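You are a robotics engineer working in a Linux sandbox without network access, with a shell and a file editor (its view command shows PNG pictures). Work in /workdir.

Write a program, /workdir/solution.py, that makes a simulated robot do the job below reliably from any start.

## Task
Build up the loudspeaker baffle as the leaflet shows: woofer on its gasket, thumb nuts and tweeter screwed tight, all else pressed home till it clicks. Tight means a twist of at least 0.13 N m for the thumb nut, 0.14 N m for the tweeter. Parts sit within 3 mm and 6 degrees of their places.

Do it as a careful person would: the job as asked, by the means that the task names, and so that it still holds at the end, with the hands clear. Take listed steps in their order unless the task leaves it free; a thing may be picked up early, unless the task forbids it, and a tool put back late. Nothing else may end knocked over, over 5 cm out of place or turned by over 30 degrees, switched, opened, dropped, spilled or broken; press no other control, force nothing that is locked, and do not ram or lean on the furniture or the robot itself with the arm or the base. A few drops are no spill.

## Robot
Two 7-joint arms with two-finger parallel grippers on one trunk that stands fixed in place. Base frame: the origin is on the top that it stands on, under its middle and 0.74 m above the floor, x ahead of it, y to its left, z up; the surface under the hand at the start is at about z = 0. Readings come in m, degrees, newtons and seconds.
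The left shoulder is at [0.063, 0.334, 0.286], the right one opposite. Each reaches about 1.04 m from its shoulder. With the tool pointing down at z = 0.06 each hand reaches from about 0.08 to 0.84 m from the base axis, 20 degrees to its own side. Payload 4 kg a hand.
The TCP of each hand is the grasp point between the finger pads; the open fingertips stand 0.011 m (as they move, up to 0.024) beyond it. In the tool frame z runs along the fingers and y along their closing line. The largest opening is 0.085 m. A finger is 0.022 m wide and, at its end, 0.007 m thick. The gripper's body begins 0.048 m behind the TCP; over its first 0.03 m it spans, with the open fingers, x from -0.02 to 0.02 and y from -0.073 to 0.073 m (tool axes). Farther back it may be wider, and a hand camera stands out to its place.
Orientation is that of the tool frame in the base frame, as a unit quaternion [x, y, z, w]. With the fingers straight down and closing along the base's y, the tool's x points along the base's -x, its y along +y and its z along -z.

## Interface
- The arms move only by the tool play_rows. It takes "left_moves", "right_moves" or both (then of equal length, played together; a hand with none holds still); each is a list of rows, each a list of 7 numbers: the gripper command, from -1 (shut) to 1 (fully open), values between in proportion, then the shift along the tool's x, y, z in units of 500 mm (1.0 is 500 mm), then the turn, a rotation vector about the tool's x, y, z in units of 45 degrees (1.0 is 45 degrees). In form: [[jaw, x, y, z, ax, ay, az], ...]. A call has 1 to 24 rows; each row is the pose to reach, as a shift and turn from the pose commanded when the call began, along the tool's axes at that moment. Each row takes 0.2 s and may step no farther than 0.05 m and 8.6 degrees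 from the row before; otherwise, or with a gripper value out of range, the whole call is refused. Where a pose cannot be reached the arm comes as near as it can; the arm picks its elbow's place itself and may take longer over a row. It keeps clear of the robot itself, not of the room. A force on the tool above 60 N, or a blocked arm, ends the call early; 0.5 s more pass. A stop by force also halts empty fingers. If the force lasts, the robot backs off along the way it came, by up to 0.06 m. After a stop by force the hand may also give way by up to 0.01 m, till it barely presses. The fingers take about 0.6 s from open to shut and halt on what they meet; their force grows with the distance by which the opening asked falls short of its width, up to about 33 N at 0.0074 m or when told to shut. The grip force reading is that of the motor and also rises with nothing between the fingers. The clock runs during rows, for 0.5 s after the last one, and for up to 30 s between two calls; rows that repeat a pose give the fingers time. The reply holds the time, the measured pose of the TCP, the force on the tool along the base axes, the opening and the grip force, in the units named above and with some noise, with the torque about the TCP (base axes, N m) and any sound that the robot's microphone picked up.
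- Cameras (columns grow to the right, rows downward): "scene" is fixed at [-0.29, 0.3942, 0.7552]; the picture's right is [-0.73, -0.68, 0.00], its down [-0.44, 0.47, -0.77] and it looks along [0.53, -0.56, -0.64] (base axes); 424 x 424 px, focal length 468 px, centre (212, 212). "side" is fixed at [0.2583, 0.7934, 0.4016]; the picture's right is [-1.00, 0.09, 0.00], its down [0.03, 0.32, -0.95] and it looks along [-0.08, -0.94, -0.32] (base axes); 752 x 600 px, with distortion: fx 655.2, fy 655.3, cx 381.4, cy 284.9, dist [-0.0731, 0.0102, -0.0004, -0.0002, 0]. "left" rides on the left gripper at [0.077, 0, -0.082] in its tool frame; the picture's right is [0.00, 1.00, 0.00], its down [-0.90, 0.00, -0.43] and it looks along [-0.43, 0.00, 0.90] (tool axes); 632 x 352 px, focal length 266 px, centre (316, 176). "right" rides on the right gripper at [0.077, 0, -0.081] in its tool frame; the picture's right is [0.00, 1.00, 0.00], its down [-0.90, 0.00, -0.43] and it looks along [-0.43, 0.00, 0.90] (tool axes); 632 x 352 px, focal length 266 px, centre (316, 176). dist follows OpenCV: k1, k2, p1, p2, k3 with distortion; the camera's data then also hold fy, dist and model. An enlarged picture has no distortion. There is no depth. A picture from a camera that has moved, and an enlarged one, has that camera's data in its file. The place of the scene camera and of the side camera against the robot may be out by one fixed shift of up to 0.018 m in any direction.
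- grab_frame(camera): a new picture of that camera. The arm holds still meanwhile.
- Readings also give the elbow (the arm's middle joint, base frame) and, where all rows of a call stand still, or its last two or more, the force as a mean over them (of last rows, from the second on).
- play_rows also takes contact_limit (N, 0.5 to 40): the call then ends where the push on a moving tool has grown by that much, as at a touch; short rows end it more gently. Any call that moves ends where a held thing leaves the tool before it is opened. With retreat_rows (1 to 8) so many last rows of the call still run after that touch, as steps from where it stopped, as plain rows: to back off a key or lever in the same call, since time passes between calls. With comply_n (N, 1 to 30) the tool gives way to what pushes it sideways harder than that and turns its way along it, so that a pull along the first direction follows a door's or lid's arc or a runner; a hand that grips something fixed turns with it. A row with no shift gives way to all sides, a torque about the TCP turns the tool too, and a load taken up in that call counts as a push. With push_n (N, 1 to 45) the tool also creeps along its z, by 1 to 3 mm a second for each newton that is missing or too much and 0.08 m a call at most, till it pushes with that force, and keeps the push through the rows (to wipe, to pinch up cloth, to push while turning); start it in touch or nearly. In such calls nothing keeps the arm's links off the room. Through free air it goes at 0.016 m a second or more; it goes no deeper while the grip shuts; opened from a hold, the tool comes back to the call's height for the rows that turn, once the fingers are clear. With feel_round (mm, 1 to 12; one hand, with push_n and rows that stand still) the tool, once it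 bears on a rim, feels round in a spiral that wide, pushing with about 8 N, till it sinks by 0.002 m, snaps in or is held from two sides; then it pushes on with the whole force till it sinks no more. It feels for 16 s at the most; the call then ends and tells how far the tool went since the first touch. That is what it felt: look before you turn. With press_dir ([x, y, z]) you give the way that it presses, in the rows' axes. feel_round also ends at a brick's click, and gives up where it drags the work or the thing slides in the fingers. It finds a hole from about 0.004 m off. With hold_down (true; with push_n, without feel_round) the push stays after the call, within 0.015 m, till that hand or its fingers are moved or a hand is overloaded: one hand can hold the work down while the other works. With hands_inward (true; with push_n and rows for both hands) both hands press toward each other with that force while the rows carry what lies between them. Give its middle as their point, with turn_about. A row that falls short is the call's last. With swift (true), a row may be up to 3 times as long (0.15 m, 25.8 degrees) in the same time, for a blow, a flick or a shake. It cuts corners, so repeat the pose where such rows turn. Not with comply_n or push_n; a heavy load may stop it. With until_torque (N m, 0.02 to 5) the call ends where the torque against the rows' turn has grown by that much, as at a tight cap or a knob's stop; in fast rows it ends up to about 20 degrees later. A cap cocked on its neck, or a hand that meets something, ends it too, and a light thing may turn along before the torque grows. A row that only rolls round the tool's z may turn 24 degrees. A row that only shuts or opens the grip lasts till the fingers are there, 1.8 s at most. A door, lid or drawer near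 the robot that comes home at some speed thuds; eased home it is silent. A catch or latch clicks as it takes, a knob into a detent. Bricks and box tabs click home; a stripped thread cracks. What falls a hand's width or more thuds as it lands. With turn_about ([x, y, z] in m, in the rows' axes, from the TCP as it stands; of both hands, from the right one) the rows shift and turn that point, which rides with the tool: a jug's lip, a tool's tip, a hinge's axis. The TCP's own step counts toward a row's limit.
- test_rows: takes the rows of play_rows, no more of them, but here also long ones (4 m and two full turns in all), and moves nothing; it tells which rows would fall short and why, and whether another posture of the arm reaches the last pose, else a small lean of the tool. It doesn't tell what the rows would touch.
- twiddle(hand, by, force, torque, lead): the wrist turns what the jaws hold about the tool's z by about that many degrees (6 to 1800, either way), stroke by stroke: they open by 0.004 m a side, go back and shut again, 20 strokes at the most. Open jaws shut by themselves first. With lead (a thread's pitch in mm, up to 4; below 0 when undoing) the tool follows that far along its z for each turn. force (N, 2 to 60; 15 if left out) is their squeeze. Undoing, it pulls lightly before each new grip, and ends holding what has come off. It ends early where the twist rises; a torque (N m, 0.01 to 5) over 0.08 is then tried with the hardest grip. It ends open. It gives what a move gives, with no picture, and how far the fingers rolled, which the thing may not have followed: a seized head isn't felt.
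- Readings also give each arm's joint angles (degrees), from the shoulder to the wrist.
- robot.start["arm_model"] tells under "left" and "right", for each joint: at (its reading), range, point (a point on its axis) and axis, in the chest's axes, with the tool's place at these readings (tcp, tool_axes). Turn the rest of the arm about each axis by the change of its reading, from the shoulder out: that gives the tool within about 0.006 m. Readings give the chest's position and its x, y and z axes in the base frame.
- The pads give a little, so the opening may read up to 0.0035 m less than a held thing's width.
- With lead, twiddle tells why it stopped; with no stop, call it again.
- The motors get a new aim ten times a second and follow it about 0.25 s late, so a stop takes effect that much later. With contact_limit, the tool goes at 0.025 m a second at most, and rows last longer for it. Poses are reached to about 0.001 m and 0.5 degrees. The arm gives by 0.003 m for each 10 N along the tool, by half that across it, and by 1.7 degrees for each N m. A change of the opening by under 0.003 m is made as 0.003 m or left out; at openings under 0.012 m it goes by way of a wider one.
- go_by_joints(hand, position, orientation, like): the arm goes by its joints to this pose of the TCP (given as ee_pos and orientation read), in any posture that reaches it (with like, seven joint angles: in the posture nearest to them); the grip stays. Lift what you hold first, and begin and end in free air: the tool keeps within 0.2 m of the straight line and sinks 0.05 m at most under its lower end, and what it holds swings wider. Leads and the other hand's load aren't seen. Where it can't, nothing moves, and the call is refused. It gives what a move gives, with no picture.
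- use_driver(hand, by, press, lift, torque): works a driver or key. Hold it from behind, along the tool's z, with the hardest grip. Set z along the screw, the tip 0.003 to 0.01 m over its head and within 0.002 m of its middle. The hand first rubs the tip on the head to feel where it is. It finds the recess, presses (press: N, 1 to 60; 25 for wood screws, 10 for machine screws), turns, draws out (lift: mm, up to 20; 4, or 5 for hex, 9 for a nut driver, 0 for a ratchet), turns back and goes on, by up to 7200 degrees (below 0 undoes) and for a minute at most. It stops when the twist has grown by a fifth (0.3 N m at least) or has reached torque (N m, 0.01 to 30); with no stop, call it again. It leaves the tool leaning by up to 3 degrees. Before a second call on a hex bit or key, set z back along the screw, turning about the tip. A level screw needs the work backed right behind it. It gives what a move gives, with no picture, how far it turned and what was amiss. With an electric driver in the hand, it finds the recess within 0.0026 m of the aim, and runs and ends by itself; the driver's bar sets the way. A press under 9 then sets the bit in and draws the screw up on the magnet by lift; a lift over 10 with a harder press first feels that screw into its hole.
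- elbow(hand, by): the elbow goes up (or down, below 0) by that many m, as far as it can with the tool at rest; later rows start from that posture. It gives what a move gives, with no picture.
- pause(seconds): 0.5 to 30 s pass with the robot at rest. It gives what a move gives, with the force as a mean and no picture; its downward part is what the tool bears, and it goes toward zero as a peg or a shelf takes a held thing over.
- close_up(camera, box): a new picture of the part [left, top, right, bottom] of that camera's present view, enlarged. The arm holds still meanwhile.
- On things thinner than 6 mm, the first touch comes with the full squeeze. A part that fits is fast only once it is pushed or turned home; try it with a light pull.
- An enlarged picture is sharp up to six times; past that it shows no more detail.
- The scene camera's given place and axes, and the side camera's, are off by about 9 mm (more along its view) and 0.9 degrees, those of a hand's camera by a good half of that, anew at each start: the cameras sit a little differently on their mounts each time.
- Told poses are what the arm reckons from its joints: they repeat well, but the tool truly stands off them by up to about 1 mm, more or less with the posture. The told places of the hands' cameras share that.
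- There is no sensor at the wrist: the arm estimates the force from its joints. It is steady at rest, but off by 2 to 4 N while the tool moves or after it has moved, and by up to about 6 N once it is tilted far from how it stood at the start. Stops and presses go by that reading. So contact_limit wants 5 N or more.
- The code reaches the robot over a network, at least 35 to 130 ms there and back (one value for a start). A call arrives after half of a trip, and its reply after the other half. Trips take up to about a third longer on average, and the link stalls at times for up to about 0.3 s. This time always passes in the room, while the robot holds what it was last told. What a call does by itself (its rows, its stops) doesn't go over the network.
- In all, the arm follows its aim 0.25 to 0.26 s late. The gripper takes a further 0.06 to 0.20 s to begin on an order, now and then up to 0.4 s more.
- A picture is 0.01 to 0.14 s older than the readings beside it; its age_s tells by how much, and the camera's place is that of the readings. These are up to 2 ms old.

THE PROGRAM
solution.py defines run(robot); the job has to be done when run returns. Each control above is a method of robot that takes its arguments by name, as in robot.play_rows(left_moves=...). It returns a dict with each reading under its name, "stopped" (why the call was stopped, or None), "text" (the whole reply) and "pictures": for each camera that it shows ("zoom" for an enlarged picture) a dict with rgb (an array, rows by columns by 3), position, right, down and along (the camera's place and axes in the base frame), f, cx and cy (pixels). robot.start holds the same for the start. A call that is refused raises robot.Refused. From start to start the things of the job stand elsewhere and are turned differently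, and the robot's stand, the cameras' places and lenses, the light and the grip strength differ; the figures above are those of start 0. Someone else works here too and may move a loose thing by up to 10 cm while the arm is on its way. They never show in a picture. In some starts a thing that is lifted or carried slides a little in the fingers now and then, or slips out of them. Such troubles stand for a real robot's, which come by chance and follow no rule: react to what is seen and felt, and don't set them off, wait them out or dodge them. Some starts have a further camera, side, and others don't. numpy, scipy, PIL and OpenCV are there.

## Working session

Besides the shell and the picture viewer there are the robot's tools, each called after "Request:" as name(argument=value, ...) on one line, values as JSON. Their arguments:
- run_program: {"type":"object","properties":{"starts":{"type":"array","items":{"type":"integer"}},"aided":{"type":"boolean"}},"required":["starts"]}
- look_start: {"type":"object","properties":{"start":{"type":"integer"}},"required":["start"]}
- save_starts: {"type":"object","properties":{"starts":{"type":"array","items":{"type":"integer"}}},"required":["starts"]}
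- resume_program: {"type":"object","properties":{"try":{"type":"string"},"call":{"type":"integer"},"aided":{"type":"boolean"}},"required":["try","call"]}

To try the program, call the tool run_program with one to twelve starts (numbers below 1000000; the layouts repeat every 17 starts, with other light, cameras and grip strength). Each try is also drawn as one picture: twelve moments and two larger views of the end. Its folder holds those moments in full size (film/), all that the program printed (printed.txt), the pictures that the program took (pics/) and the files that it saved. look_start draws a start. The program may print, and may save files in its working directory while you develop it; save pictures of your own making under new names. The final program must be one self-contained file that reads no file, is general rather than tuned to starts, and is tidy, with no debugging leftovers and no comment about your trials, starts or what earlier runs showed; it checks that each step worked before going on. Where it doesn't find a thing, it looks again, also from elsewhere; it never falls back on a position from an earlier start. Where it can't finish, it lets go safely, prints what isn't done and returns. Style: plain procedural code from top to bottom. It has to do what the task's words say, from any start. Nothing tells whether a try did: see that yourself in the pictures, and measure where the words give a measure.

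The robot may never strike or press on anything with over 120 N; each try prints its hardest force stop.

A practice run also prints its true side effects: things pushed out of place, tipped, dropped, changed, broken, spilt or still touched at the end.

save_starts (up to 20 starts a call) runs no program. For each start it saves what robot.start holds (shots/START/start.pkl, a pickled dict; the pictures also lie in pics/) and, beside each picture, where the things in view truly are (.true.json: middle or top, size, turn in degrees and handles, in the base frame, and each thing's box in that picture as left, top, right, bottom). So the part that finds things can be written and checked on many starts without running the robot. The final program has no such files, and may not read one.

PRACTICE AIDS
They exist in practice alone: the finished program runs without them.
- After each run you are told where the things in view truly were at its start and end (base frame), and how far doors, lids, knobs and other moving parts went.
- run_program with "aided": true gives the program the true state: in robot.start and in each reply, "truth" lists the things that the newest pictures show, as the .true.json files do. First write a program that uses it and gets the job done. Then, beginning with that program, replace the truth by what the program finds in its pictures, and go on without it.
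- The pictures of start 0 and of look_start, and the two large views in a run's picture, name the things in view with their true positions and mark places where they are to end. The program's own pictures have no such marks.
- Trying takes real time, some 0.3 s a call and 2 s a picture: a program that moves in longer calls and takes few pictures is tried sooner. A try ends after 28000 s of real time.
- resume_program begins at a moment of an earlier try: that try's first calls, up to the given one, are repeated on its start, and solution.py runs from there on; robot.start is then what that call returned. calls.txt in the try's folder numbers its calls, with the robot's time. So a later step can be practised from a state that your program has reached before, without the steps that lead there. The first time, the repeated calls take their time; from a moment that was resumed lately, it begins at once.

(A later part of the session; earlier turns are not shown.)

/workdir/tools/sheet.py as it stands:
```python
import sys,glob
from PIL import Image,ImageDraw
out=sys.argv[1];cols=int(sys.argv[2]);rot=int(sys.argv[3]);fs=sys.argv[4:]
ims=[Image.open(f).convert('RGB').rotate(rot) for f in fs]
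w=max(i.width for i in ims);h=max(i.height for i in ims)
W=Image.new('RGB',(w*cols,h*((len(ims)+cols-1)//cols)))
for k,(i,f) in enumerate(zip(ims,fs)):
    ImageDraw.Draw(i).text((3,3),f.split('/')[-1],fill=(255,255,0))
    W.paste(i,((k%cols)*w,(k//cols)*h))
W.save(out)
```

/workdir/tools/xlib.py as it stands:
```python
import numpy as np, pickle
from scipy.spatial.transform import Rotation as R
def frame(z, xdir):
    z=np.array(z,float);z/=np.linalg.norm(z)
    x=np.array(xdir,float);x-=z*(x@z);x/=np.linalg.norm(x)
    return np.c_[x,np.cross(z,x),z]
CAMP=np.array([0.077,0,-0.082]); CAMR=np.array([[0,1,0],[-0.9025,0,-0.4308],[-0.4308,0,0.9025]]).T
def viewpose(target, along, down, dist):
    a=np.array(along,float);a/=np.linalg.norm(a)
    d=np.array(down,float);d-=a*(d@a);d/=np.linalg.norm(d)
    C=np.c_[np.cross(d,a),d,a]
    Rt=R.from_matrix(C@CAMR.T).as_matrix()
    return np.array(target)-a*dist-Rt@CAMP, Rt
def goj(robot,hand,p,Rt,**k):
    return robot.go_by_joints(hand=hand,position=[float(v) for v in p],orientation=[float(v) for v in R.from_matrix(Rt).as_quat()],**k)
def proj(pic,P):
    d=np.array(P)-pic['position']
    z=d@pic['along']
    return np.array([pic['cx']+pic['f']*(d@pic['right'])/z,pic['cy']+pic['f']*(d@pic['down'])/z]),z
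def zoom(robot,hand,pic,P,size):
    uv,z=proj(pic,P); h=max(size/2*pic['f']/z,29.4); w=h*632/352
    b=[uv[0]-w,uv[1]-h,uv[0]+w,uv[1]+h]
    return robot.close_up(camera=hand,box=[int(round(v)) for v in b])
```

View /workdir/pics/a.png

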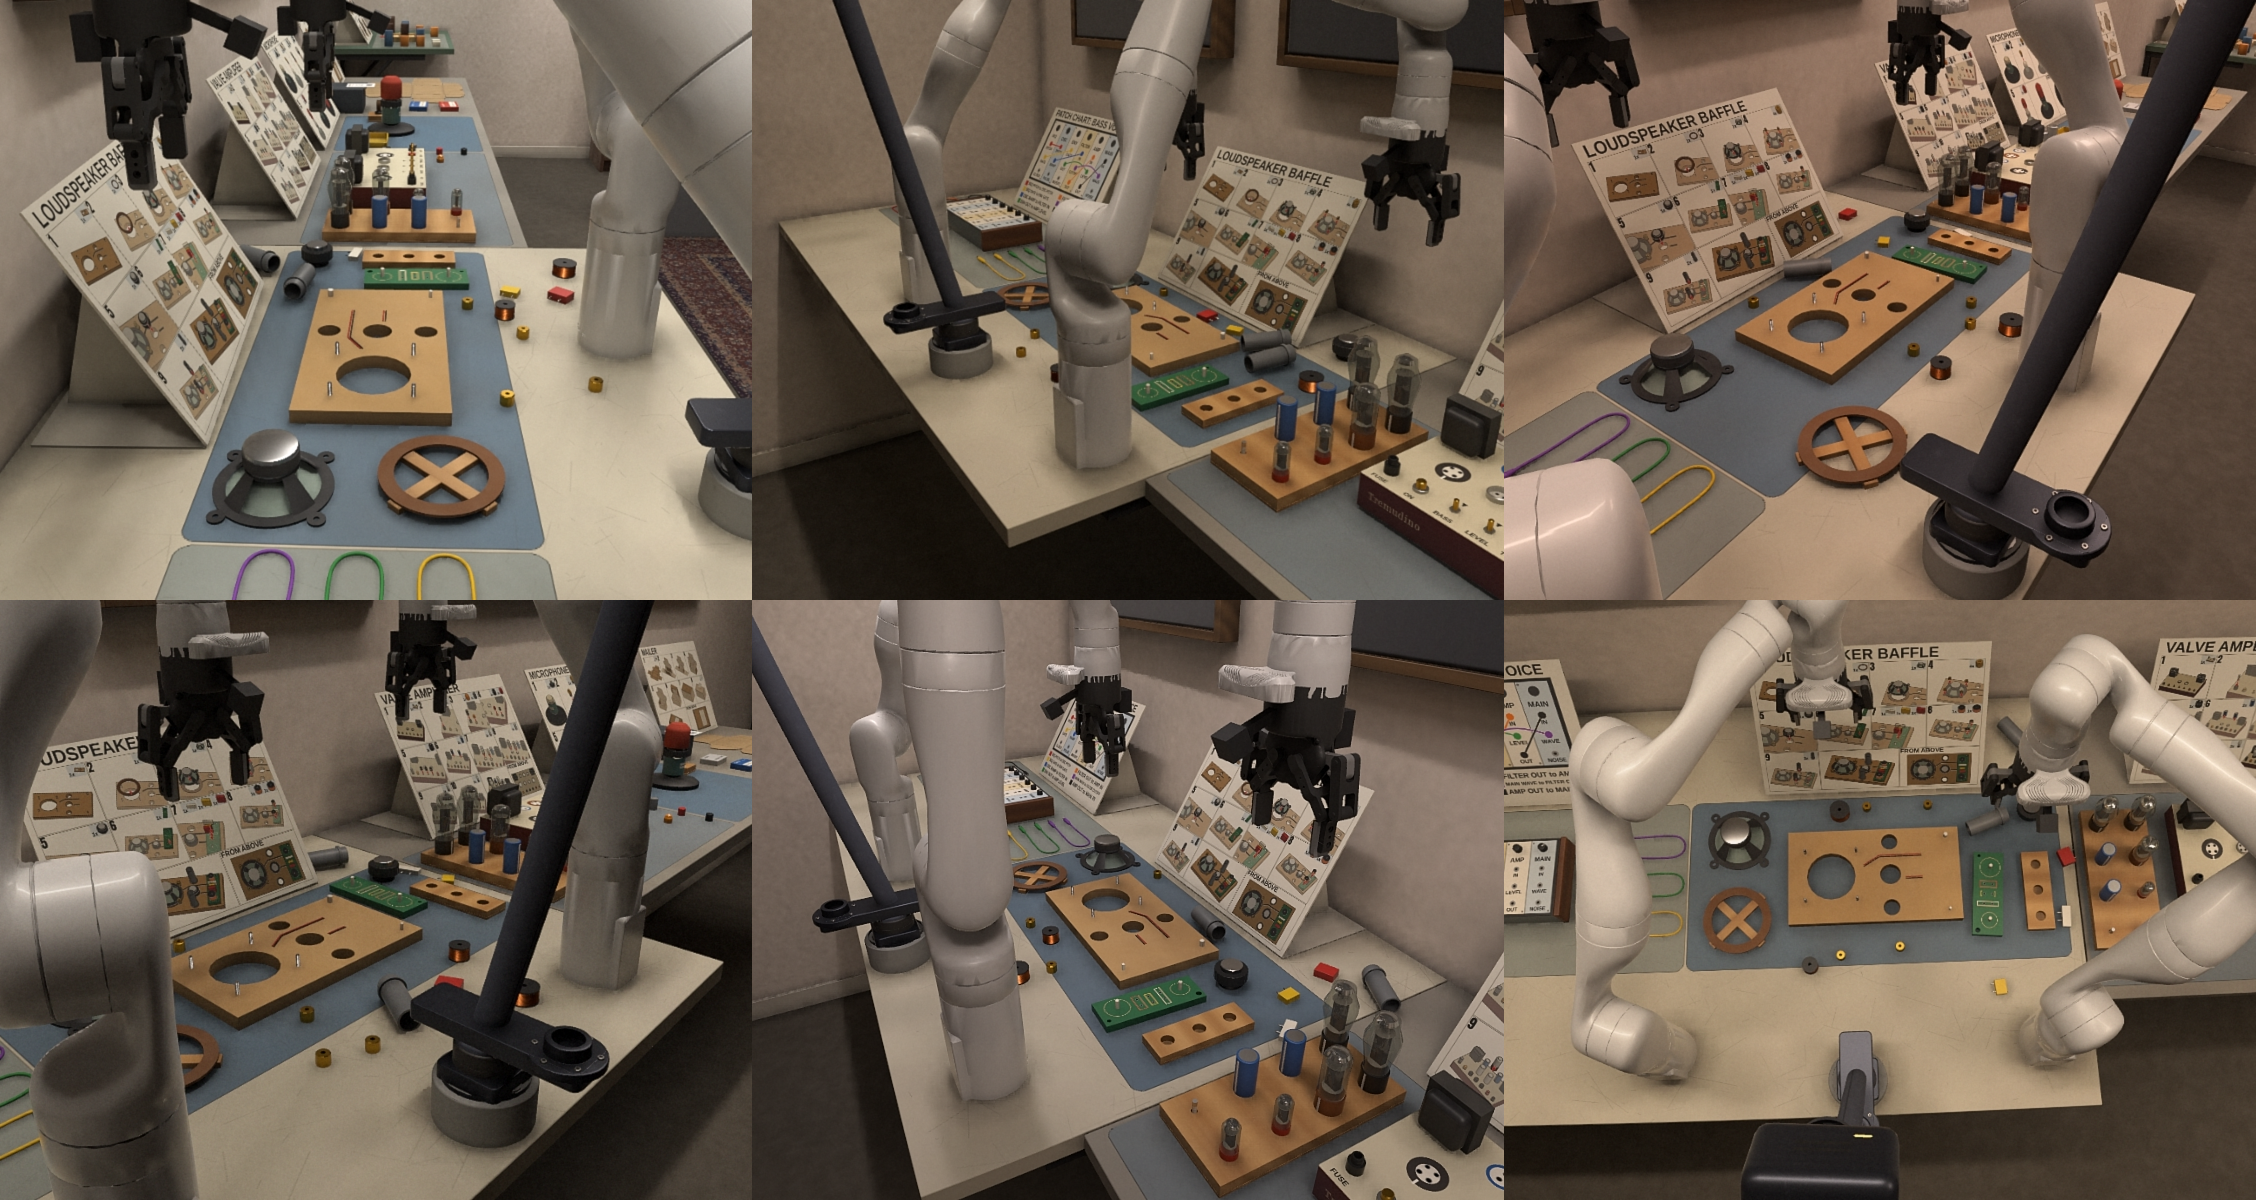

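View /workdir/pics/b.png

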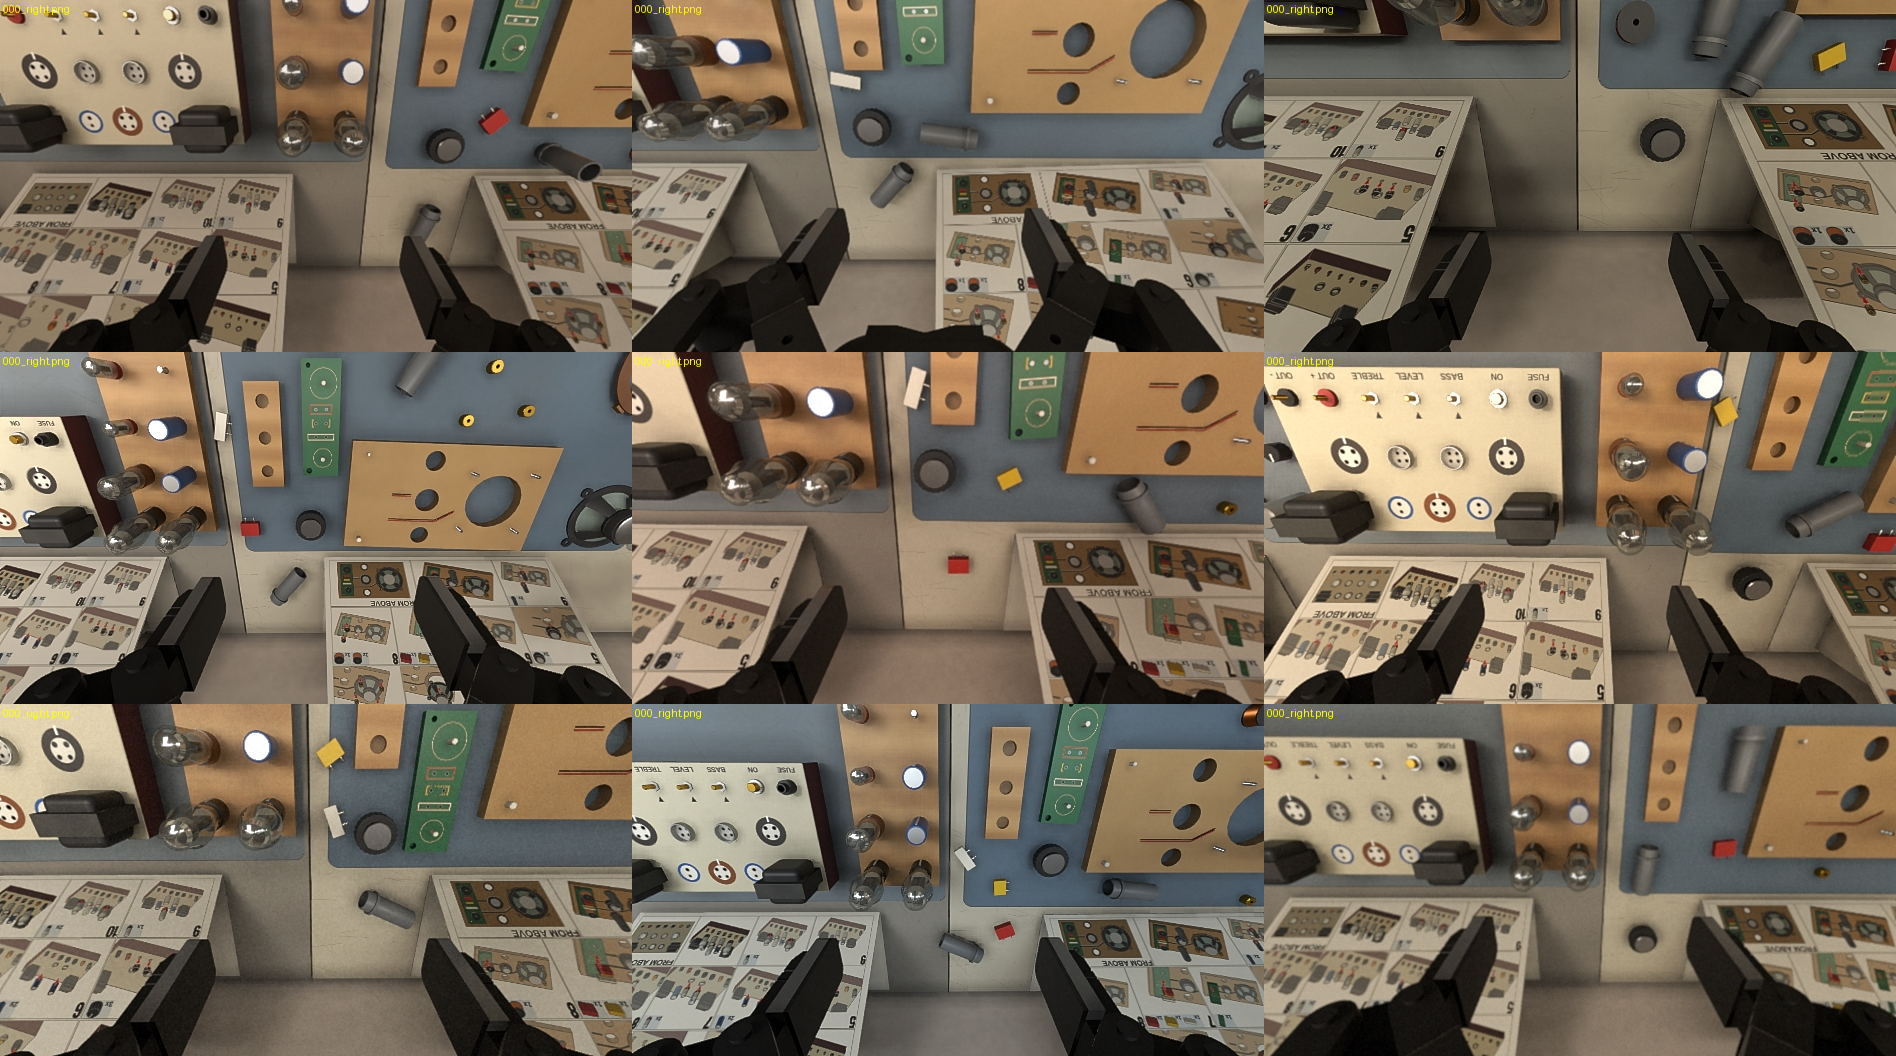

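```bash
cd /workdir; cat > /tmp/m.py <<'E'
import pickle,numpy as np
from scipy.spatial.transform import Rotation as R
np.set_printoptions(precision=4,suppress=True,linewidth=200)
for s in range(17):
    d=pickle.load(open(f'shots/{s}/start.pkl','rb'))
    o=[]
    for h in('left','right'):
        p=d['pictures'][h];Rt=R.from_quat(d[h+'_orientation']).as_matrix()
        o+=[Rt.T@(p['position']-d[h+'_ee_pos']),(Rt.T@p['along']).round(3),p['f'],p['rgb'].shape[:2],p.get('dist')]
    print(s,*o,d['pictures']['scene'].get('dist') is not None)
for s in (1,9):
    d=pickle.load(open(f'shots/{s}/start.pkl','rb'))
    for h in('left','right'):
        m=d['arm_model'][h]
        # zero configuration
        P=np.array(m['point']);A=np.array(m['axis']);A/=np.linalg.norm(A,axis=1)[:,None];tcp=np.array(m['tcp']);Rt=np.array(m['tool_axes']).T
        for j in range(6,-1,-1):
            r=R.from_rotvec(-A[j]*np.radians(m['at'][j]))
            P[j+1:]=r.apply(P[j+1:]-P[j])+P[j] if j<6 else P[j+1:]
            if j<6: A[j+1:]=r.apply(A[j+1:])
            tcp=r.apply(tcp-P[j])+P[j];Rt=r.as_matrix()@Rt
        print(h);print(np.c_[P,A]);print(tcp,Rt.round(3).tolist())
E
python3 /tmp/m.py
```

```text
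0 [ 0.0779 -0.0001 -0.0813] [-0.431  0.     0.902] 266.0 (352, 632) None [ 0.0762 -0.0005 -0.0819] [-0.431 -0.     0.902] 266.0 (352, 632) None False
1 [ 0.0771  0.0009 -0.0814] [-0.431 -0.     0.902] 266.0 (352, 632) None [ 0.0749 -0.0006 -0.0763] [-0.431  0.001  0.902] 266.0 (352, 632) None False
2 [ 0.0761  0.0001 -0.0814] [-0.432 -0.     0.902] 266.0 (352, 632) None [ 0.0772  0.0003 -0.081 ] [-0.432  0.     0.902] 266.0 (352, 632) None False
3 [ 0.0788  0.0004 -0.0807] [-0.431  0.001  0.902] 266.0 (352, 632) None [ 0.0771 -0.0009 -0.0818] [-0.431 -0.     0.902] 266.0 (352, 632) None False
4 [ 0.0762  0.0004 -0.0814] [-0.43  -0.     0.903] 266.0 (352, 632) None [ 0.0776  0.0005 -0.0818] [-0.43  -0.001  0.903] 266.0 (352, 632) None False
5 [ 0.0771 -0.001  -0.0813] [-0.431 -0.002  0.902] 266.0 (352, 632) None [ 0.0759 -0.0002 -0.0817] [-0.43  -0.001  0.903] 266.0 (352, 632) None False
6 [ 0.076  -0.0002 -0.0812] [-0.43  -0.001  0.903] 266.0 (352, 632) None [ 0.0777  0.0005 -0.082 ] [-0.43  -0.001  0.903] 266.0 (352, 632) None False
7 [ 0.0772 -0.0009 -0.0814] [-0.432  0.     0.902] 266.0 (352, 632) None [ 0.076   0.0002 -0.082 ] [-0.431  0.001  0.902] 266.0 (352, 632) None False
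8 [ 0.0762 -0.0009 -0.0815] [-0.429  0.001  0.903] 266.0 (352, 632) None [ 0.0764  0.0009 -0.082 ] [-0.43   0.     0.903] 266.0 (352, 632) None False
9 [ 0.0768  0.0009 -0.0815] [-0.432  0.     0.902] 266.0 (352, 632) None [ 0.0776 -0.0005 -0.082 ] [-0.431  0.001  0.902] 266.0 (352, 632) None False
10 [ 0.0767  0.0009 -0.0813] [-0.43   0.     0.903] 266.0 (352, 632) None [ 0.0777 -0.0005 -0.0821] [-0.43  -0.001  0.903] 266.0 (352, 632) None False
11 [ 0.0775  0.0004 -0.0815] [-0.431  0.002  0.902] 266.0 (352, 632) None [ 0.0771 -0.0009 -0.0818] [-0.431  0.001  0.903] 266.0 (352, 632) None False
12 [ 0.0778 -0.0001 -0.0813] [-0.431  0.     0.902] 266.0 (352, 632) None [ 0.0763 -0.0005 -0.0817] [-0.432 -0.002  0.902] 266.0 (352, 632) None False
13 [ 0.0779  0.0001 -0.0816] [-0.429 -0.     0.903] 266.0 (352, 632) None [ 0.0763 -0.0008 -0.0818] [-0.43   0.001  0.903] 266.0 (352, 632) None False
14 [ 0.0776 -0.0007 -0.0815] [-0.429 -0.001  0.903] 266.0 (352, 632) None [ 0.0759 -0.0008 -0.0818] [-0.43  -0.002  0.903] 266.0 (352, 632) None False
15 [ 0.0771  0.0013 -0.0814] [-0.432 -0.001  0.902] 266.0 (352, 632) None [ 0.0789 -0.0008 -0.0814] [-0.431 -0.001  0.902] 266.0 (352, 632) None False
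16 [ 0.0778  0.0001 -0.0813] [-0.43   0.001  0.903] 266.0 (352, 632) None [ 0.0765 -0.0008 -0.082 ] [-0.43  -0.     0.903] 266.0 (352, 632) None False
left
[[ 0.06    0.33   -0.1283  0.      0.     -1.    ]
 [ 0.0601  0.3354  0.      0.0001  1.      0.    ]
 [ 0.06    0.3417  0.2103 -0.      0.      1.    ]
 [ 0.0599  0.3354  0.4208  0.0001  1.     -0.    ]
 [ 0.06    0.329   0.6292 -0.0001  0.0001  1.    ]
 [ 0.0599  0.3288  0.7352  0.0001  1.     -0.    ]
 [ 0.0599  0.3287  0.9027 -0.0001  0.0001  1.    ]]
[0.0599 0.3287 1.0447] [[-1.0, -0.0, -0.0], [0.0, -1.0, 0.0], [-0.0, 0.0, 1.0]]
right
[[ 0.06   -0.33   -0.1283  0.      0.      1.    ]
 [ 0.06   -0.3354 -0.      0.0001  1.      0.    ]
 [ 0.06   -0.3418  0.2104 -0.0001  0.     -1.    ]
 [ 0.06   -0.3354  0.4209 -0.      1.      0.0001]
 [ 0.0601 -0.329   0.6292  0.      0.0001 -1.    ]
 [ 0.06   -0.3289  0.7352  0.0001  1.      0.0001]
 [ 0.0601 -0.3287  0.9027 -0.      0.     -1.    ]]
[ 0.0601 -0.3288  1.0447] [[-1.0, -0.0, 0.0], [0.0, -1.0, -0.0], [0.0, -0.0, 1.0]]
left
[[ 0.06    0.33   -0.1283  0.      0.     -1.    ]
 [ 0.06    0.3354  0.     -0.      1.      0.    ]
 [ 0.0599  0.3417  0.2104 -0.      0.      1.    ]
 [ 0.0599  0.3353  0.4208 -0.0001  1.     -0.    ]
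 [ 0.06    0.329   0.6293 -0.     -0.      1.    ]
 [ 0.0599  0.3288  0.7352 -0.0001  1.     -0.0001]
 [ 0.0599  0.3286  0.9027  0.0001  0.      1.    ]]
[0.0599 0.3286 1.0447] [[-1.0, 0.0, 0.0], [-0.0, -1.0, 0.0], [0.0, 0.0, 1.0]]
right
[[ 0.06   -0.33   -0.1283  0.      0.      1.    ]
 [ 0.06   -0.3354  0.     -0.0001  1.      0.    ]
 [ 0.0599 -0.3417  0.2104  0.     -0.     -1.    ]
 [ 0.06   -0.3353  0.4209 -0.0001  1.      0.    ]
 [ 0.06   -0.3289  0.6293  0.0001 -0.     -1.    ]
 [ 0.06   -0.3288  0.7352 -0.      1.      0.    ]
 [ 0.0599 -0.3286  0.9026  0.0001 -0.     -1.    ]]
[ 0.0598 -0.3286  1.0447] [[-1.0, 0.0, -0.0], [-0.0, -1.0, 0.0], [-0.0, 0.0, 1.0]]
```

```bash
cd /workdir; cat >> tools/xlib.py <<'E'
def Rz(a): return R.from_rotvec([0,0,a]).as_matrix()
def Ry(a): return R.from_rotvec([0,a,0]).as_matrix()
def ik0(hand,p,Rt):
    s=1 if hand=='left' else -1
    d=np.array(p)-0.3095*Rt[:,2]-np.array([0.06,0.33*s,0.2857])
    az=np.arctan2(d[1],d[0]);r=np.hypot(*d[:2]);L1,L2=0.4208,0.3144
    j4=np.arccos(np.clip((d@d-L1**2-L2**2)/(2*L1*L2),-1,1))
    j2=np.arctan2(r,d[2])-np.arctan2(L2*np.sin(j4),L1+L2*np.cos(j4))
    M=(Rz(az)@Ry(j2+j4)).T@Rt@np.diag([-1,-1,1])
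    a5,j6,a7=R.from_matrix(M).as_euler('ZYZ')
    if abs(a5)>np.pi/2: a5-=np.sign(a5)*np.pi;j6=-j6;a7-=np.sign(a7)*np.pi
    return [float(v) for v in np.degrees([-s*az,j2,0,j4,s*a5,j6,s*a7]).round(1)]
def gol(robot,hand,p,Rt):
    return goj(robot,hand,p,Rt,like=ik0(hand,p,Rt))
E
cat tools/xlib.py > solution.py; cat >> solution.py <<'E'
def run(robot):
    th=robot.start['truth']
    b=[t for t in th if t['name']=='loudspeaker baffle'][0]['centre']
    log=[]
    def shot(hand,box,name):
        r=robot.close_up(camera=hand,box=box)
        log.append((name,hand,{k:v for k,v in r.items() if k!='pictures'},r['pictures']['zoom']))
    def go(hand,p,Rt):
        try: r=gol(robot,hand,p,Rt)
        except robot.Refused as e:
            print('refused',hand,p,e); return
        log.append(('go',hand,{k:v for k,v in r.items() if k!='pictures'},(p,Rt)))
        print(hand,r['time_s'],ik0(hand,p,Rt),r[hand+'_joint angles'],(np.array(r[hand+'_ee_pos'])-p).round(4))
    def cam(hand,c,along,down):
        go(hand,*viewpose(c,along,down,0))
    TILE=[105,0,527,235]; FING=[130,190,502,352]
    go('right',[0.30,-0.62,0.40],frame([0,0,-1],[1,-1,0]))
    for hand,dy in(('left',0.13),('right',-0.22)):
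        cam(hand,[0.40,b[1]+dy,0.42],[0,0,-1],[-1,0,0]); shot(hand,TILE,'far'); shot(hand,FING,'fing')
        cam(hand,[0.34,b[1]+dy,0.42],[-0.3,0,-1],[-1,0,0]); shot(hand,TILE,'near')
        for yaw in (-80,0,80):
            go(hand,[b[0],b[1],0.20],Rz(np.radians(yaw))@frame([0,0,-1],[1,0,0])); shot(hand,[0,0,632,352],'cal%d'%yaw)
            if yaw==0: shot(hand,FING,'fing2')
        if hand=='left': go('left',[0.35,0.45,0.40],frame([0,0,-1],[1,0,0]))
    pickle.dump(log,open('log.pkl','wb'))
E
```

```text
(no output)
```

Request:
run_program(starts=[0,2,3,4], aided=true)

```text
start 0: the program ran to its end; ended at 69 s after 26 calls; force stops 0; side effects: none; picture: runs/004_start0/film.png
truly, at the start (base frame, m): loudspeaker baffle middle [0.389, -0.099, 0.018], turned -92.0 degrees; woofer gasket middle [0.276, 0.164, 0.01], turned 106.0 degrees; woofer middle [0.464, 0.182, 0.026], turned -84.0 degrees; thumb nut middle [0.098, 0.074, 0.007], turned -100.0 degrees; thumb nut middle [0.235, 0.023, 0.007], turned -71.0 degrees; thumb nut middle [0.076, 0.018, 0.007], turned 120.0 degrees; thumb nut middle [0.248, -0.22, 0.007], turned -125.0 degrees; tweeter middle [0.352, -0.319, 0.018], turned 106.0 degrees; port tube middle [0.627, -0.408, 0.017], turned -38.0 degrees; port tube middle [0.467, -0.329, 0.017], turned -117.0 degrees; crossover board middle [0.125, -0.101, 0.013], turned 178.0 degrees; large coil middle [0.183, -0.363, 0.01], turned -122.0 degrees; small coil middle [0.155, -0.238, 0.01], turned 109.0 degrees; bass capacitor middle [0.243, -0.167, 0.007], turned 90.0 degrees; treble capacitor middle [0.238, -0.113, 0.005], turned 32.0 degrees; ceramic resistor middle [0.259, -0.323, 0.005], turned -180.0 degrees
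truly, at the end (base frame, m): loudspeaker baffle middle [0.389, -0.099, 0.018], turned -92.0 degrees; woofer gasket middle [0.276, 0.164, 0.01], turned 106.0 degrees; woofer middle [0.464, 0.182, 0.026], turned -84.0 degrees; thumb nut middle [0.098, 0.074, 0.007], turned -100.0 degrees; thumb nut middle [0.235, 0.023, 0.007], turned -71.0 degrees; thumb nut middle [0.076, 0.018, 0.007], turned 120.0 degrees; thumb nut middle [0.248, -0.22, 0.007], turned -125.0 degrees; tweeter middle [0.352, -0.319, 0.018], turned 106.0 degrees; port tube middle [0.627, -0.408, 0.017], turned -38.0 degrees; port tube middle [0.467, -0.329, 0.017], turned -117.0 degrees; crossover board middle [0.125, -0.101, 0.013], turned 178.0 degrees; large coil middle [0.183, -0.363, 0.01], turned -122.0 degrees; small coil middle [0.155, -0.238, 0.01], turned 109.0 degrees; bass capacitor middle [0.243, -0.167, 0.007], turned 90.0 degrees; treble capacitor middle [0.238, -0.113, 0.005], turned 32.0 degrees; ceramic resistor middle [0.259, -0.323, 0.005], turned -180.0 degrees
right 8.1 [-50.4, 8.5, 0.0, 80.1, 0.0, 91.4, 5.4] [-50.7, 8.5, 0.1, 80.1, -0.2, 91.4, 5.5] [ 0.0001  0.0001 -0.0003]
left 19.6 [60.0, 7.0, 0.0, 103.7, 25.9, 58.6, -71.6] [60.1, 7.1, 0.3, 103.6, 25.8, 58.7, -71.1] [-0.0005 -0.0002 -0.0004]
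left 21.8 [60.5, 5.1, 0.0, 98.1, 8.0, 72.6, -62.6] [58.4, 5.0, -2.1, 98.2, 8.2, 72.3, -62.5] [-0.0003  0.0001  0.    ]
left 27.2 [52.5, 36.2, 0.0, 75.5, 0.0, 68.4, 27.5] [51.8, 36.3, -1.3, 75.3, 1.1, 68.4, 26.7] [ 0.     -0.0002 -0.0003]
left 32.2 [52.5, 36.2, 0.0, 75.5, -0.0, 68.4, -52.5] [52.7, 36.2, 0.5, 75.5, -0.4, 68.3, -52.2] [ 0.     -0.0001  0.0001]
left 37.3 [52.5, 36.2, 0.0, 75.5, 0.0, 68.4, -132.5] [53.1, 36.1, 1.0, 75.7, -0.4, 68.0, -131.8] [ 0.0001 -0.0002 -0.0004]
left 46.0 [-22.5, -0.1, 0.0, 89.5, 0.0, 90.5, 22.5] [-14.1, -0.4, 8.7, 89.9, -0.1, 90.3, 22.7] [ 0.0001  0.0002 -0.0002]
right 49.2 [3.6, -17.6, 0.0, 125.1, 2.1, 47.0, -4.8] [2.6, -17.5, -0.6, 125.1, 1.8, 47.0, -4.2] [-0.      0.0004 -0.0009]
right 51.7 [3.7, -19.6, 0.0, 118.6, 0.6, 72.2, -3.9] [3.0, -19.8, -0.2, 118.7, 0.4, 72.0, -3.2] [-0.0001  0.0003  0.0001]
right 58.2 [35.1, 19.4, 0.0, 104.0, -0.0, 56.6, -115.1] [36.7, 19.4, 2.1, 104.0, -0.5, 56.7, -114.5] [-0.0001  0.0005  0.0003]
right 63.2 [35.1, 19.4, 0.0, 104.0, -0.0, 56.6, -35.1] [33.3, 19.6, -2.1, 103.9, 1.0, 56.7, -35.9] [ 0.0002 -0.0004 -0.0003]
right 68.4 [35.1, 19.4, 0.0, 104.0, 0.0, 56.6, 44.9] [33.7, 19.4, -1.5, 104.1, 0.6, 56.4, 44.2] [-0.0001 -0.0002  0.    ]

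start 2: the program ran to its end; ended at 69 s after 26 calls; force stops 0; side effects: none; picture: runs/004_start2/film.png
truly, at the start (base frame, m): loudspeaker baffle middle [0.372, -0.29, 0.018], turned -90.0 degrees; woofer gasket middle [0.297, -0.035, 0.01], turned 90.0 degrees; woofer middle [0.462, -0.02, 0.026], turned -90.0 degrees; thumb nut middle [0.107, -0.211, 0.007], turned -10.0 degrees; thumb nut middle [0.246, -0.429, 0.007], turned 97.0 degrees; thumb nut middle [0.177, -0.341, 0.007], turned 135.0 degrees; thumb nut middle [0.216, -0.178, 0.007], turned -1.0 degrees; tweeter middle [0.482, -0.588, 0.018], turned -90.0 degrees; port tube middle [0.496, -0.48, 0.017], turned -97.0 degrees; port tube middle [0.577, -0.569, 0.017], turned -40.0 degrees; crossover board middle [0.321, -0.516, 0.013], turned -88.0 degrees; large coil middle [0.084, -0.558, 0.01], turned 140.0 degrees; small coil middle [0.195, -0.403, 0.01], turned -1.0 degrees; bass capacitor middle [0.108, -0.46, 0.007], turned -40.0 degrees; treble capacitor middle [0.181, -0.472, 0.005], turned -23.0 degrees; ceramic resistor middle [0.425, -0.621, 0.005], turned -101.0 degrees
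truly, at the end (base frame, m): loudspeaker baffle middle [0.372, -0.29, 0.018], turned -90.0 degrees; woofer gasket middle [0.297, -0.035, 0.01], turned 90.0 degrees; woofer middle [0.462, -0.02, 0.026], turned -90.0 degrees; thumb nut middle [0.107, -0.211, 0.007], turned -10.0 degrees; thumb nut middle [0.246, -0.429, 0.007], turned 97.0 degrees; thumb nut middle [0.177, -0.341, 0.007], turned 135.0 degrees; thumb nut middle [0.216, -0.178, 0.007], turned -1.0 degrees; tweeter middle [0.482, -0.588, 0.018], turned -90.0 degrees; port tube middle [0.496, -0.48, 0.017], turned -97.0 degrees; port tube middle [0.577, -0.569, 0.017], turned -40.0 degrees; crossover board middle [0.321, -0.516, 0.013], turned -88.0 degrees; large coil middle [0.084, -0.558, 0.01], turned 140.0 degrees; small coil middle [0.195, -0.403, 0.01], turned -1.0 degrees; bass capacitor middle [0.108, -0.46, 0.007], turned -40.0 degrees; treble capacitor middle [0.181, -0.472, 0.005], turned -23.0 degrees; ceramic resistor middle [0.425, -0.621, 0.005], turned -101.0 degrees
right 8.2 [-50.4, 8.5, 0.0, 80.1, 0.0, 91.4, 5.4] [-51.6, 8.7, -1.2, 79.9, 0.1, 91.6, 5.2] [ 0.0003 -0.0001 -0.0002]
left 20.0 [70.6, 30.0, 0.0, 70.6, 25.3, 72.1, -76.9] [71.7, 30.1, 2.1, 70.6, 24.3, 71.8, -76.3] [-0.      0.0001 -0.0006]
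left 21.8 [71.0, 29.1, 0.0, 64.6, 8.4, 83.5, -71.7] [70.7, 28.8, -0.4, 64.9, 8.6, 83.2, -71.8] [-0.0009  0.0002  0.0007]
left 27.1 [63.3, 65.8, 0.0, 14.7, -0.0, 99.4, 16.7] [62.8, 65.6, -3.5, 15.4, 3.5, 98.9, 16.1] [ 0.      0.0002 -0.0003]
left 32.0 [63.3, 65.8, 0.0, 14.7, -0.0, 99.4, -63.3] [63.5, 65.8, 2.5, 14.8, -2.2, 99.4, -62.7] [-0.0002 -0.0003 -0.0001]
left 37.0 [63.3, 65.8, 0.0, 14.7, 0.0, 99.4, -143.3] [63.5, 65.9, 2.6, 14.6, -2.2, 99.5, -142.7] [ 0.0002 -0.0003 -0.0003]
left 46.2 [-22.5, -0.1, 0.0, 89.5, 0.0, 90.5, 22.5] [-17.4, -0.1, 5.3, 89.6, 0.0, 90.7, 22.4] [-0.0001 -0.0002  0.    ]
right 49.6 [-46.2, -6.1, 0.0, 116.9, -22.9, 53.1, 57.5] [-50.8, -5.9, -3.8, 116.8, -23.6, 53.6, 58.5] [-0.0001  0.     -0.0002]
right 51.5 [-46.8, -8.2, 0.0, 110.9, -6.8, 71.3, 48.6] [-47.0, -8.3, 0.2, 111.0, -6.9, 71.2, 49.1] [ 0.0001 -0.0001  0.    ]
right 59.2 [7.3, 9.0, 0.0, 118.7, -0.0, 52.4, -87.3] [7.0, 9.1, -0.1, 118.5, 0.0, 52.5, -87.0] [ 0.0004  0.0002 -0.0001]
right 64.0 [7.3, 9.0, 0.0, 118.7, -0.0, 52.4, -7.3] [5.5, 9.0, -1.8, 118.6, 0.4, 52.5, -7.8] [-0.0004  0.      0.0002]
right 69.0 [7.3, 9.0, 0.0, 118.7, 0.0, 52.4, 72.7] [3.4, 9.0, -4.2, 118.8, 1.0, 52.1, 72.0] [-0.0002 -0.0003 -0.0004]

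start 3: the program ran to its end; ended at 66 s after 26 calls; force stops 0; side effects: none; picture: runs/004_start3/film.png
truly, at the start (base frame, m): loudspeaker baffle middle [0.322, -0.04, 0.018], turned -90.0 degrees; woofer gasket middle [0.219, 0.213, 0.01], turned 103.0 degrees; woofer middle [0.413, 0.207, 0.026], turned -93.0 degrees; thumb nut middle [0.452, 0.082, 0.007], turned -70.0 degrees; thumb nut middle [0.177, -0.076, 0.007], turned -52.0 degrees; thumb nut middle [0.096, -0.018, 0.007], turned -19.0 degrees; thumb nut middle [0.148, 0.036, 0.007], turned -158.0 degrees; tweeter middle [0.544, -0.317, 0.018], turned 80.0 degrees; port tube middle [0.452, -0.22, 0.017], turned 155.0 degrees; port tube middle [0.411, -0.276, 0.017], turned 171.0 degrees; crossover board middle [0.242, -0.255, 0.013], turned 89.0 degrees; large coil middle [0.419, -0.36, 0.01], turned -159.0 degrees; small coil middle [0.112, -0.126, 0.01], turned -105.0 degrees; bass capacitor middle [0.449, -0.067, 0.007], turned -171.0 degrees; treble capacitor middle [0.455, -0.137, 0.005], turned -62.0 degrees; ceramic resistor middle [0.101, -0.224, 0.005], turned -78.0 degrees
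truly, at the end (base frame, m): loudspeaker baffle middle [0.322, -0.04, 0.018], turned -90.0 degrees; woofer gasket middle [0.219, 0.213, 0.01], turned 103.0 degrees; woofer middle [0.413, 0.207, 0.026], turned -93.0 degrees; thumb nut middle [0.452, 0.082, 0.007], turned -70.0 degrees; thumb nut middle [0.177, -0.076, 0.007], turned -52.0 degrees; thumb nut middle [0.096, -0.018, 0.007], turned -19.0 degrees; thumb nut middle [0.148, 0.036, 0.007], turned -158.0 degrees; tweeter middle [0.544, -0.317, 0.018], turned 80.0 degrees; port tube middle [0.452, -0.22, 0.017], turned 155.0 degrees; port tube middle [0.411, -0.276, 0.017], turned 171.0 degrees; crossover board middle [0.242, -0.255, 0.013], turned 89.0 degrees; large coil middle [0.419, -0.36, 0.01], turned -159.0 degrees; small coil middle [0.112, -0.126, 0.01], turned -105.0 degrees; bass capacitor middle [0.449, -0.067, 0.007], turned -171.0 degrees; treble capacitor middle [0.455, -0.137, 0.005], turned -62.0 degrees; ceramic resistor middle [0.101, -0.224, 0.005], turned -78.0 degrees
right 8.4 [-50.4, 8.5, 0.0, 80.1, 0.0, 91.4, 5.4] [-47.6, 8.3, 3.5, 80.4, -0.5, 91.2, 6.1] [0.0001 0.     0.0001]
left 19.3 [54.3, 0.4, 0.0, 111.0, 25.0, 55.8, -66.2] [47.7, 0.6, -6.2, 110.6, 24.8, 55.9, -65.3] [0.0004 0.0004 0.0002]
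left 21.0 [54.8, -1.7, 0.0, 105.1, 7.6, 71.6, -56.9] [47.6, -1.7, -7.0, 105.2, 7.6, 71.3, -56.6] [-0.0007 -0.0001  0.    ]
left 25.9 [54.7, 25.4, 0.0, 94.4, -0.0, 60.2, 25.3] [52.9, 25.6, -2.4, 94.2, 1.2, 60.2, 24.3] [ 0.     -0.0005 -0.0003]
left 30.7 [54.7, 25.4, 0.0, 94.4, -0.0, 60.2, -54.7] [54.8, 25.5, 0.3, 94.3, -0.2, 60.3, -54.4] [ 0.     -0.0004 -0.0001]
left 35.6 [54.7, 25.4, 0.0, 94.4, 0.0, 60.2, -134.7] [56.2, 25.3, 2.3, 94.7, -1.0, 59.9, -133.5] [-0.0002 -0.0001 -0.0005]
left 44.2 [-22.5, -0.1, 0.0, 89.5, 0.0, 90.5, 22.5] [-11.3, -0.6, 11.4, 90.1, 0.1, 90.3, 22.4] [-0.0001 -0.0001  0.    ]
right 48.1 [22.1, -15.5, 0.0, 123.8, 12.5, 48.4, -28.5] [21.9, -15.4, -0.1, 123.8, 12.6, 48.5, -28.5] [-0.0001  0.0003 -0.    ]
right 50.1 [22.5, -17.5, 0.0, 117.4, 3.5, 72.0, -23.3] [23.8, -17.6, 1.0, 117.5, 3.9, 72.0, -23.9] [-0.0003 -0.0001 -0.0002]
right 56.2 [47.9, 18.1, 0.0, 106.0, -0.0, 55.9, -127.9] [48.8, 18.0, 1.2, 106.1, -0.2, 55.9, -127.6] [-0.0004 -0.0002  0.0002]
right 61.0 [47.9, 18.1, 0.0, 106.0, -0.0, 55.9, -47.9] [46.2, 18.1, -2.0, 106.0, 0.9, 55.9, -48.6] [ 0.0003 -0.0001  0.0005]
right 65.9 [47.9, 18.1, 0.0, 106.0, -0.0, 55.9, 32.1] [46.3, 18.2, -1.9, 105.8, 0.8, 56.0, 31.5] [0.0002 0.0001 0.    ]

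start 4: the program ran to its end; ended at 50 s after 26 calls; force stops 0; side effects: none; picture: runs/004_start4/film.png
truly, at the start (base frame, m): loudspeaker baffle middle [0.431, -0.303, 0.018], turned -92.0 degrees; woofer gasket middle [0.241, -0.034, 0.01], turned 101.0 degrees; woofer middle [0.469, -0.008, 0.026], turned -88.0 degrees; thumb nut middle [0.137, -0.288, 0.007], turned -11.0 degrees; thumb nut middle [0.308, -0.292, 0.007], turned 52.0 degrees; thumb nut middle [0.296, -0.207, 0.007], turned 66.0 degrees; thumb nut middle [0.24, -0.269, 0.007], turned -96.0 degrees; tweeter middle [0.474, -0.524, 0.018], turned -127.0 degrees; port tube middle [0.606, -0.57, 0.017], turned 142.0 degrees; port tube middle [0.236, -0.373, 0.017], turned -31.0 degrees; crossover board middle [0.31, -0.508, 0.013], turned -90.0 degrees; large coil middle [0.131, -0.435, 0.01], turned 161.0 degrees; small coil middle [0.192, -0.476, 0.01], turned 156.0 degrees; bass capacitor middle [0.482, -0.632, 0.007], turned 90.0 degrees; treble capacitor middle [0.114, -0.526, 0.005], turned -6.0 degrees; ceramic resistor middle [0.318, -0.654, 0.005], turned -14.0 degrees
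truly, at the end (base frame, m): loudspeaker baffle middle [0.431, -0.303, 0.018], turned -92.0 degrees; woofer gasket middle [0.241, -0.034, 0.01], turned 101.0 degrees; woofer middle [0.469, -0.008, 0.026], turned -88.0 degrees; thumb nut middle [0.137, -0.288, 0.007], turned -11.0 degrees; thumb nut middle [0.308, -0.292, 0.007], turned 52.0 degrees; thumb nut middle [0.296, -0.207, 0.007], turned 66.0 degrees; thumb nut middle [0.24, -0.269, 0.007], turned -96.0 degrees; tweeter middle [0.474, -0.524, 0.018], turned -127.0 degrees; port tube middle [0.606, -0.57, 0.017], turned 142.0 degrees; port tube middle [0.236, -0.373, 0.017], turned -31.0 degrees; crossover board middle [0.31, -0.508, 0.013], turned -90.0 degrees; large coil middle [0.131, -0.435, 0.01], turned 161.0 degrees; small coil middle [0.192, -0.476, 0.01], turned 156.0 degrees; bass capacitor middle [0.482, -0.632, 0.007], turned 90.0 degrees; treble capacitor middle [0.114, -0.526, 0.005], turned -6.0 degrees; ceramic resistor middle [0.318, -0.654, 0.005], turned -14.0 degrees
right 8.3 [-50.4, 8.5, 0.0, 80.1, 0.0, 91.4, 5.4] [-49.7, 8.3, 1.1, 80.2, -0.1, 91.3, 5.7] [-0.0006 -0.0001  0.0005]
left 19.9 [71.1, 31.8, 0.0, 67.6, 25.2, 73.4, -76.8] [71.3, 31.7, 0.6, 67.7, 24.9, 73.3, -76.2] [0.0002 0.0002 0.0006]
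left 21.6 [71.4, 31.0, 0.0, 61.5, 8.4, 84.8, -72.0] [71.0, 31.0, -0.8, 61.5, 8.9, 84.8, -72.2] [-0.0006 -0.0001 -0.0001]
refused left [0.431, -0.303, 0.2] it found no way there; nothing moved
refused left [0.431, -0.303, 0.2] it found no way there; nothing moved
refused left [0.431, -0.303, 0.2] it found no way there; nothing moved
left 27.6 [-22.5, -0.1, 0.0, 89.5, 0.0, 90.5, 22.5] [-11.3, -0.4, 11.5, 89.9, 0.0, 90.6, 22.9] [-0.0006  0.0002 -0.0002]
right 31.1 [-48.2, -4.7, 0.0, 115.8, -23.5, 53.7, 59.7] [-50.1, -4.6, -1.3, 115.8, -24.1, 53.9, 60.8] [-0.     -0.0004  0.0001]
right 32.8 [-48.8, -6.8, 0.0, 109.8, -7.0, 71.3, 50.7] [-50.8, -6.8, -1.4, 109.7, -7.3, 71.4, 51.6] [-0.0001 -0.0004  0.0005]
right 40.4 [4.2, 15.8, 0.0, 109.3, -0.0, 54.9, -84.2] [2.7, 15.9, -1.4, 109.3, 0.3, 54.8, -84.3] [-0.0003 -0.0005 -0.0002]
right 45.2 [4.2, 15.8, 0.0, 109.3, -0.0, 54.9, -4.2] [4.0, 15.9, -0.1, 109.2, 0.1, 54.9, -4.0] [-0.0001 -0.0001 -0.0001]
right 50.1 [4.2, 15.8, 0.0, 109.3, -0.0, 54.9, 75.8] [2.9, 16.0, -1.1, 109.2, 0.2, 54.9, 75.7] [-0.0002 -0.0001 -0.0003]
```

```bash
cd /workdir; ls -lt --time-style=full-iso runs; d=$(ls -d runs/*start0 | tail -1); ls $d; python3 tools/sheet.py pics/b.png 3 0 $d/pics/*zoom.png
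```

```text
total 24
drwxr-xr-x 4 agent agent 4096 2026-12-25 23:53:18.930298923 +0000 004_start0
drwxr-xr-x 4 agent agent 4096 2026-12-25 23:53:14.350298756 +0000 004_start2
drwxr-xr-x 4 agent agent 4096 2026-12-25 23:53:13.258298716 +0000 004_start3
drwxr-xr-x 4 agent agent 4096 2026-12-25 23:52:51.314297914 +0000 004_start4
drwxr-xr-x 4 agent agent 4096 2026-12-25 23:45:34.694281955 +0000 003_start0
drwxr-xr-x 4 agent agent 4096 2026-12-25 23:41:16.426272516 +0000 002_start0
calls.txt
film
film.png
log.pkl
pics
printed.txt
solution.py
```

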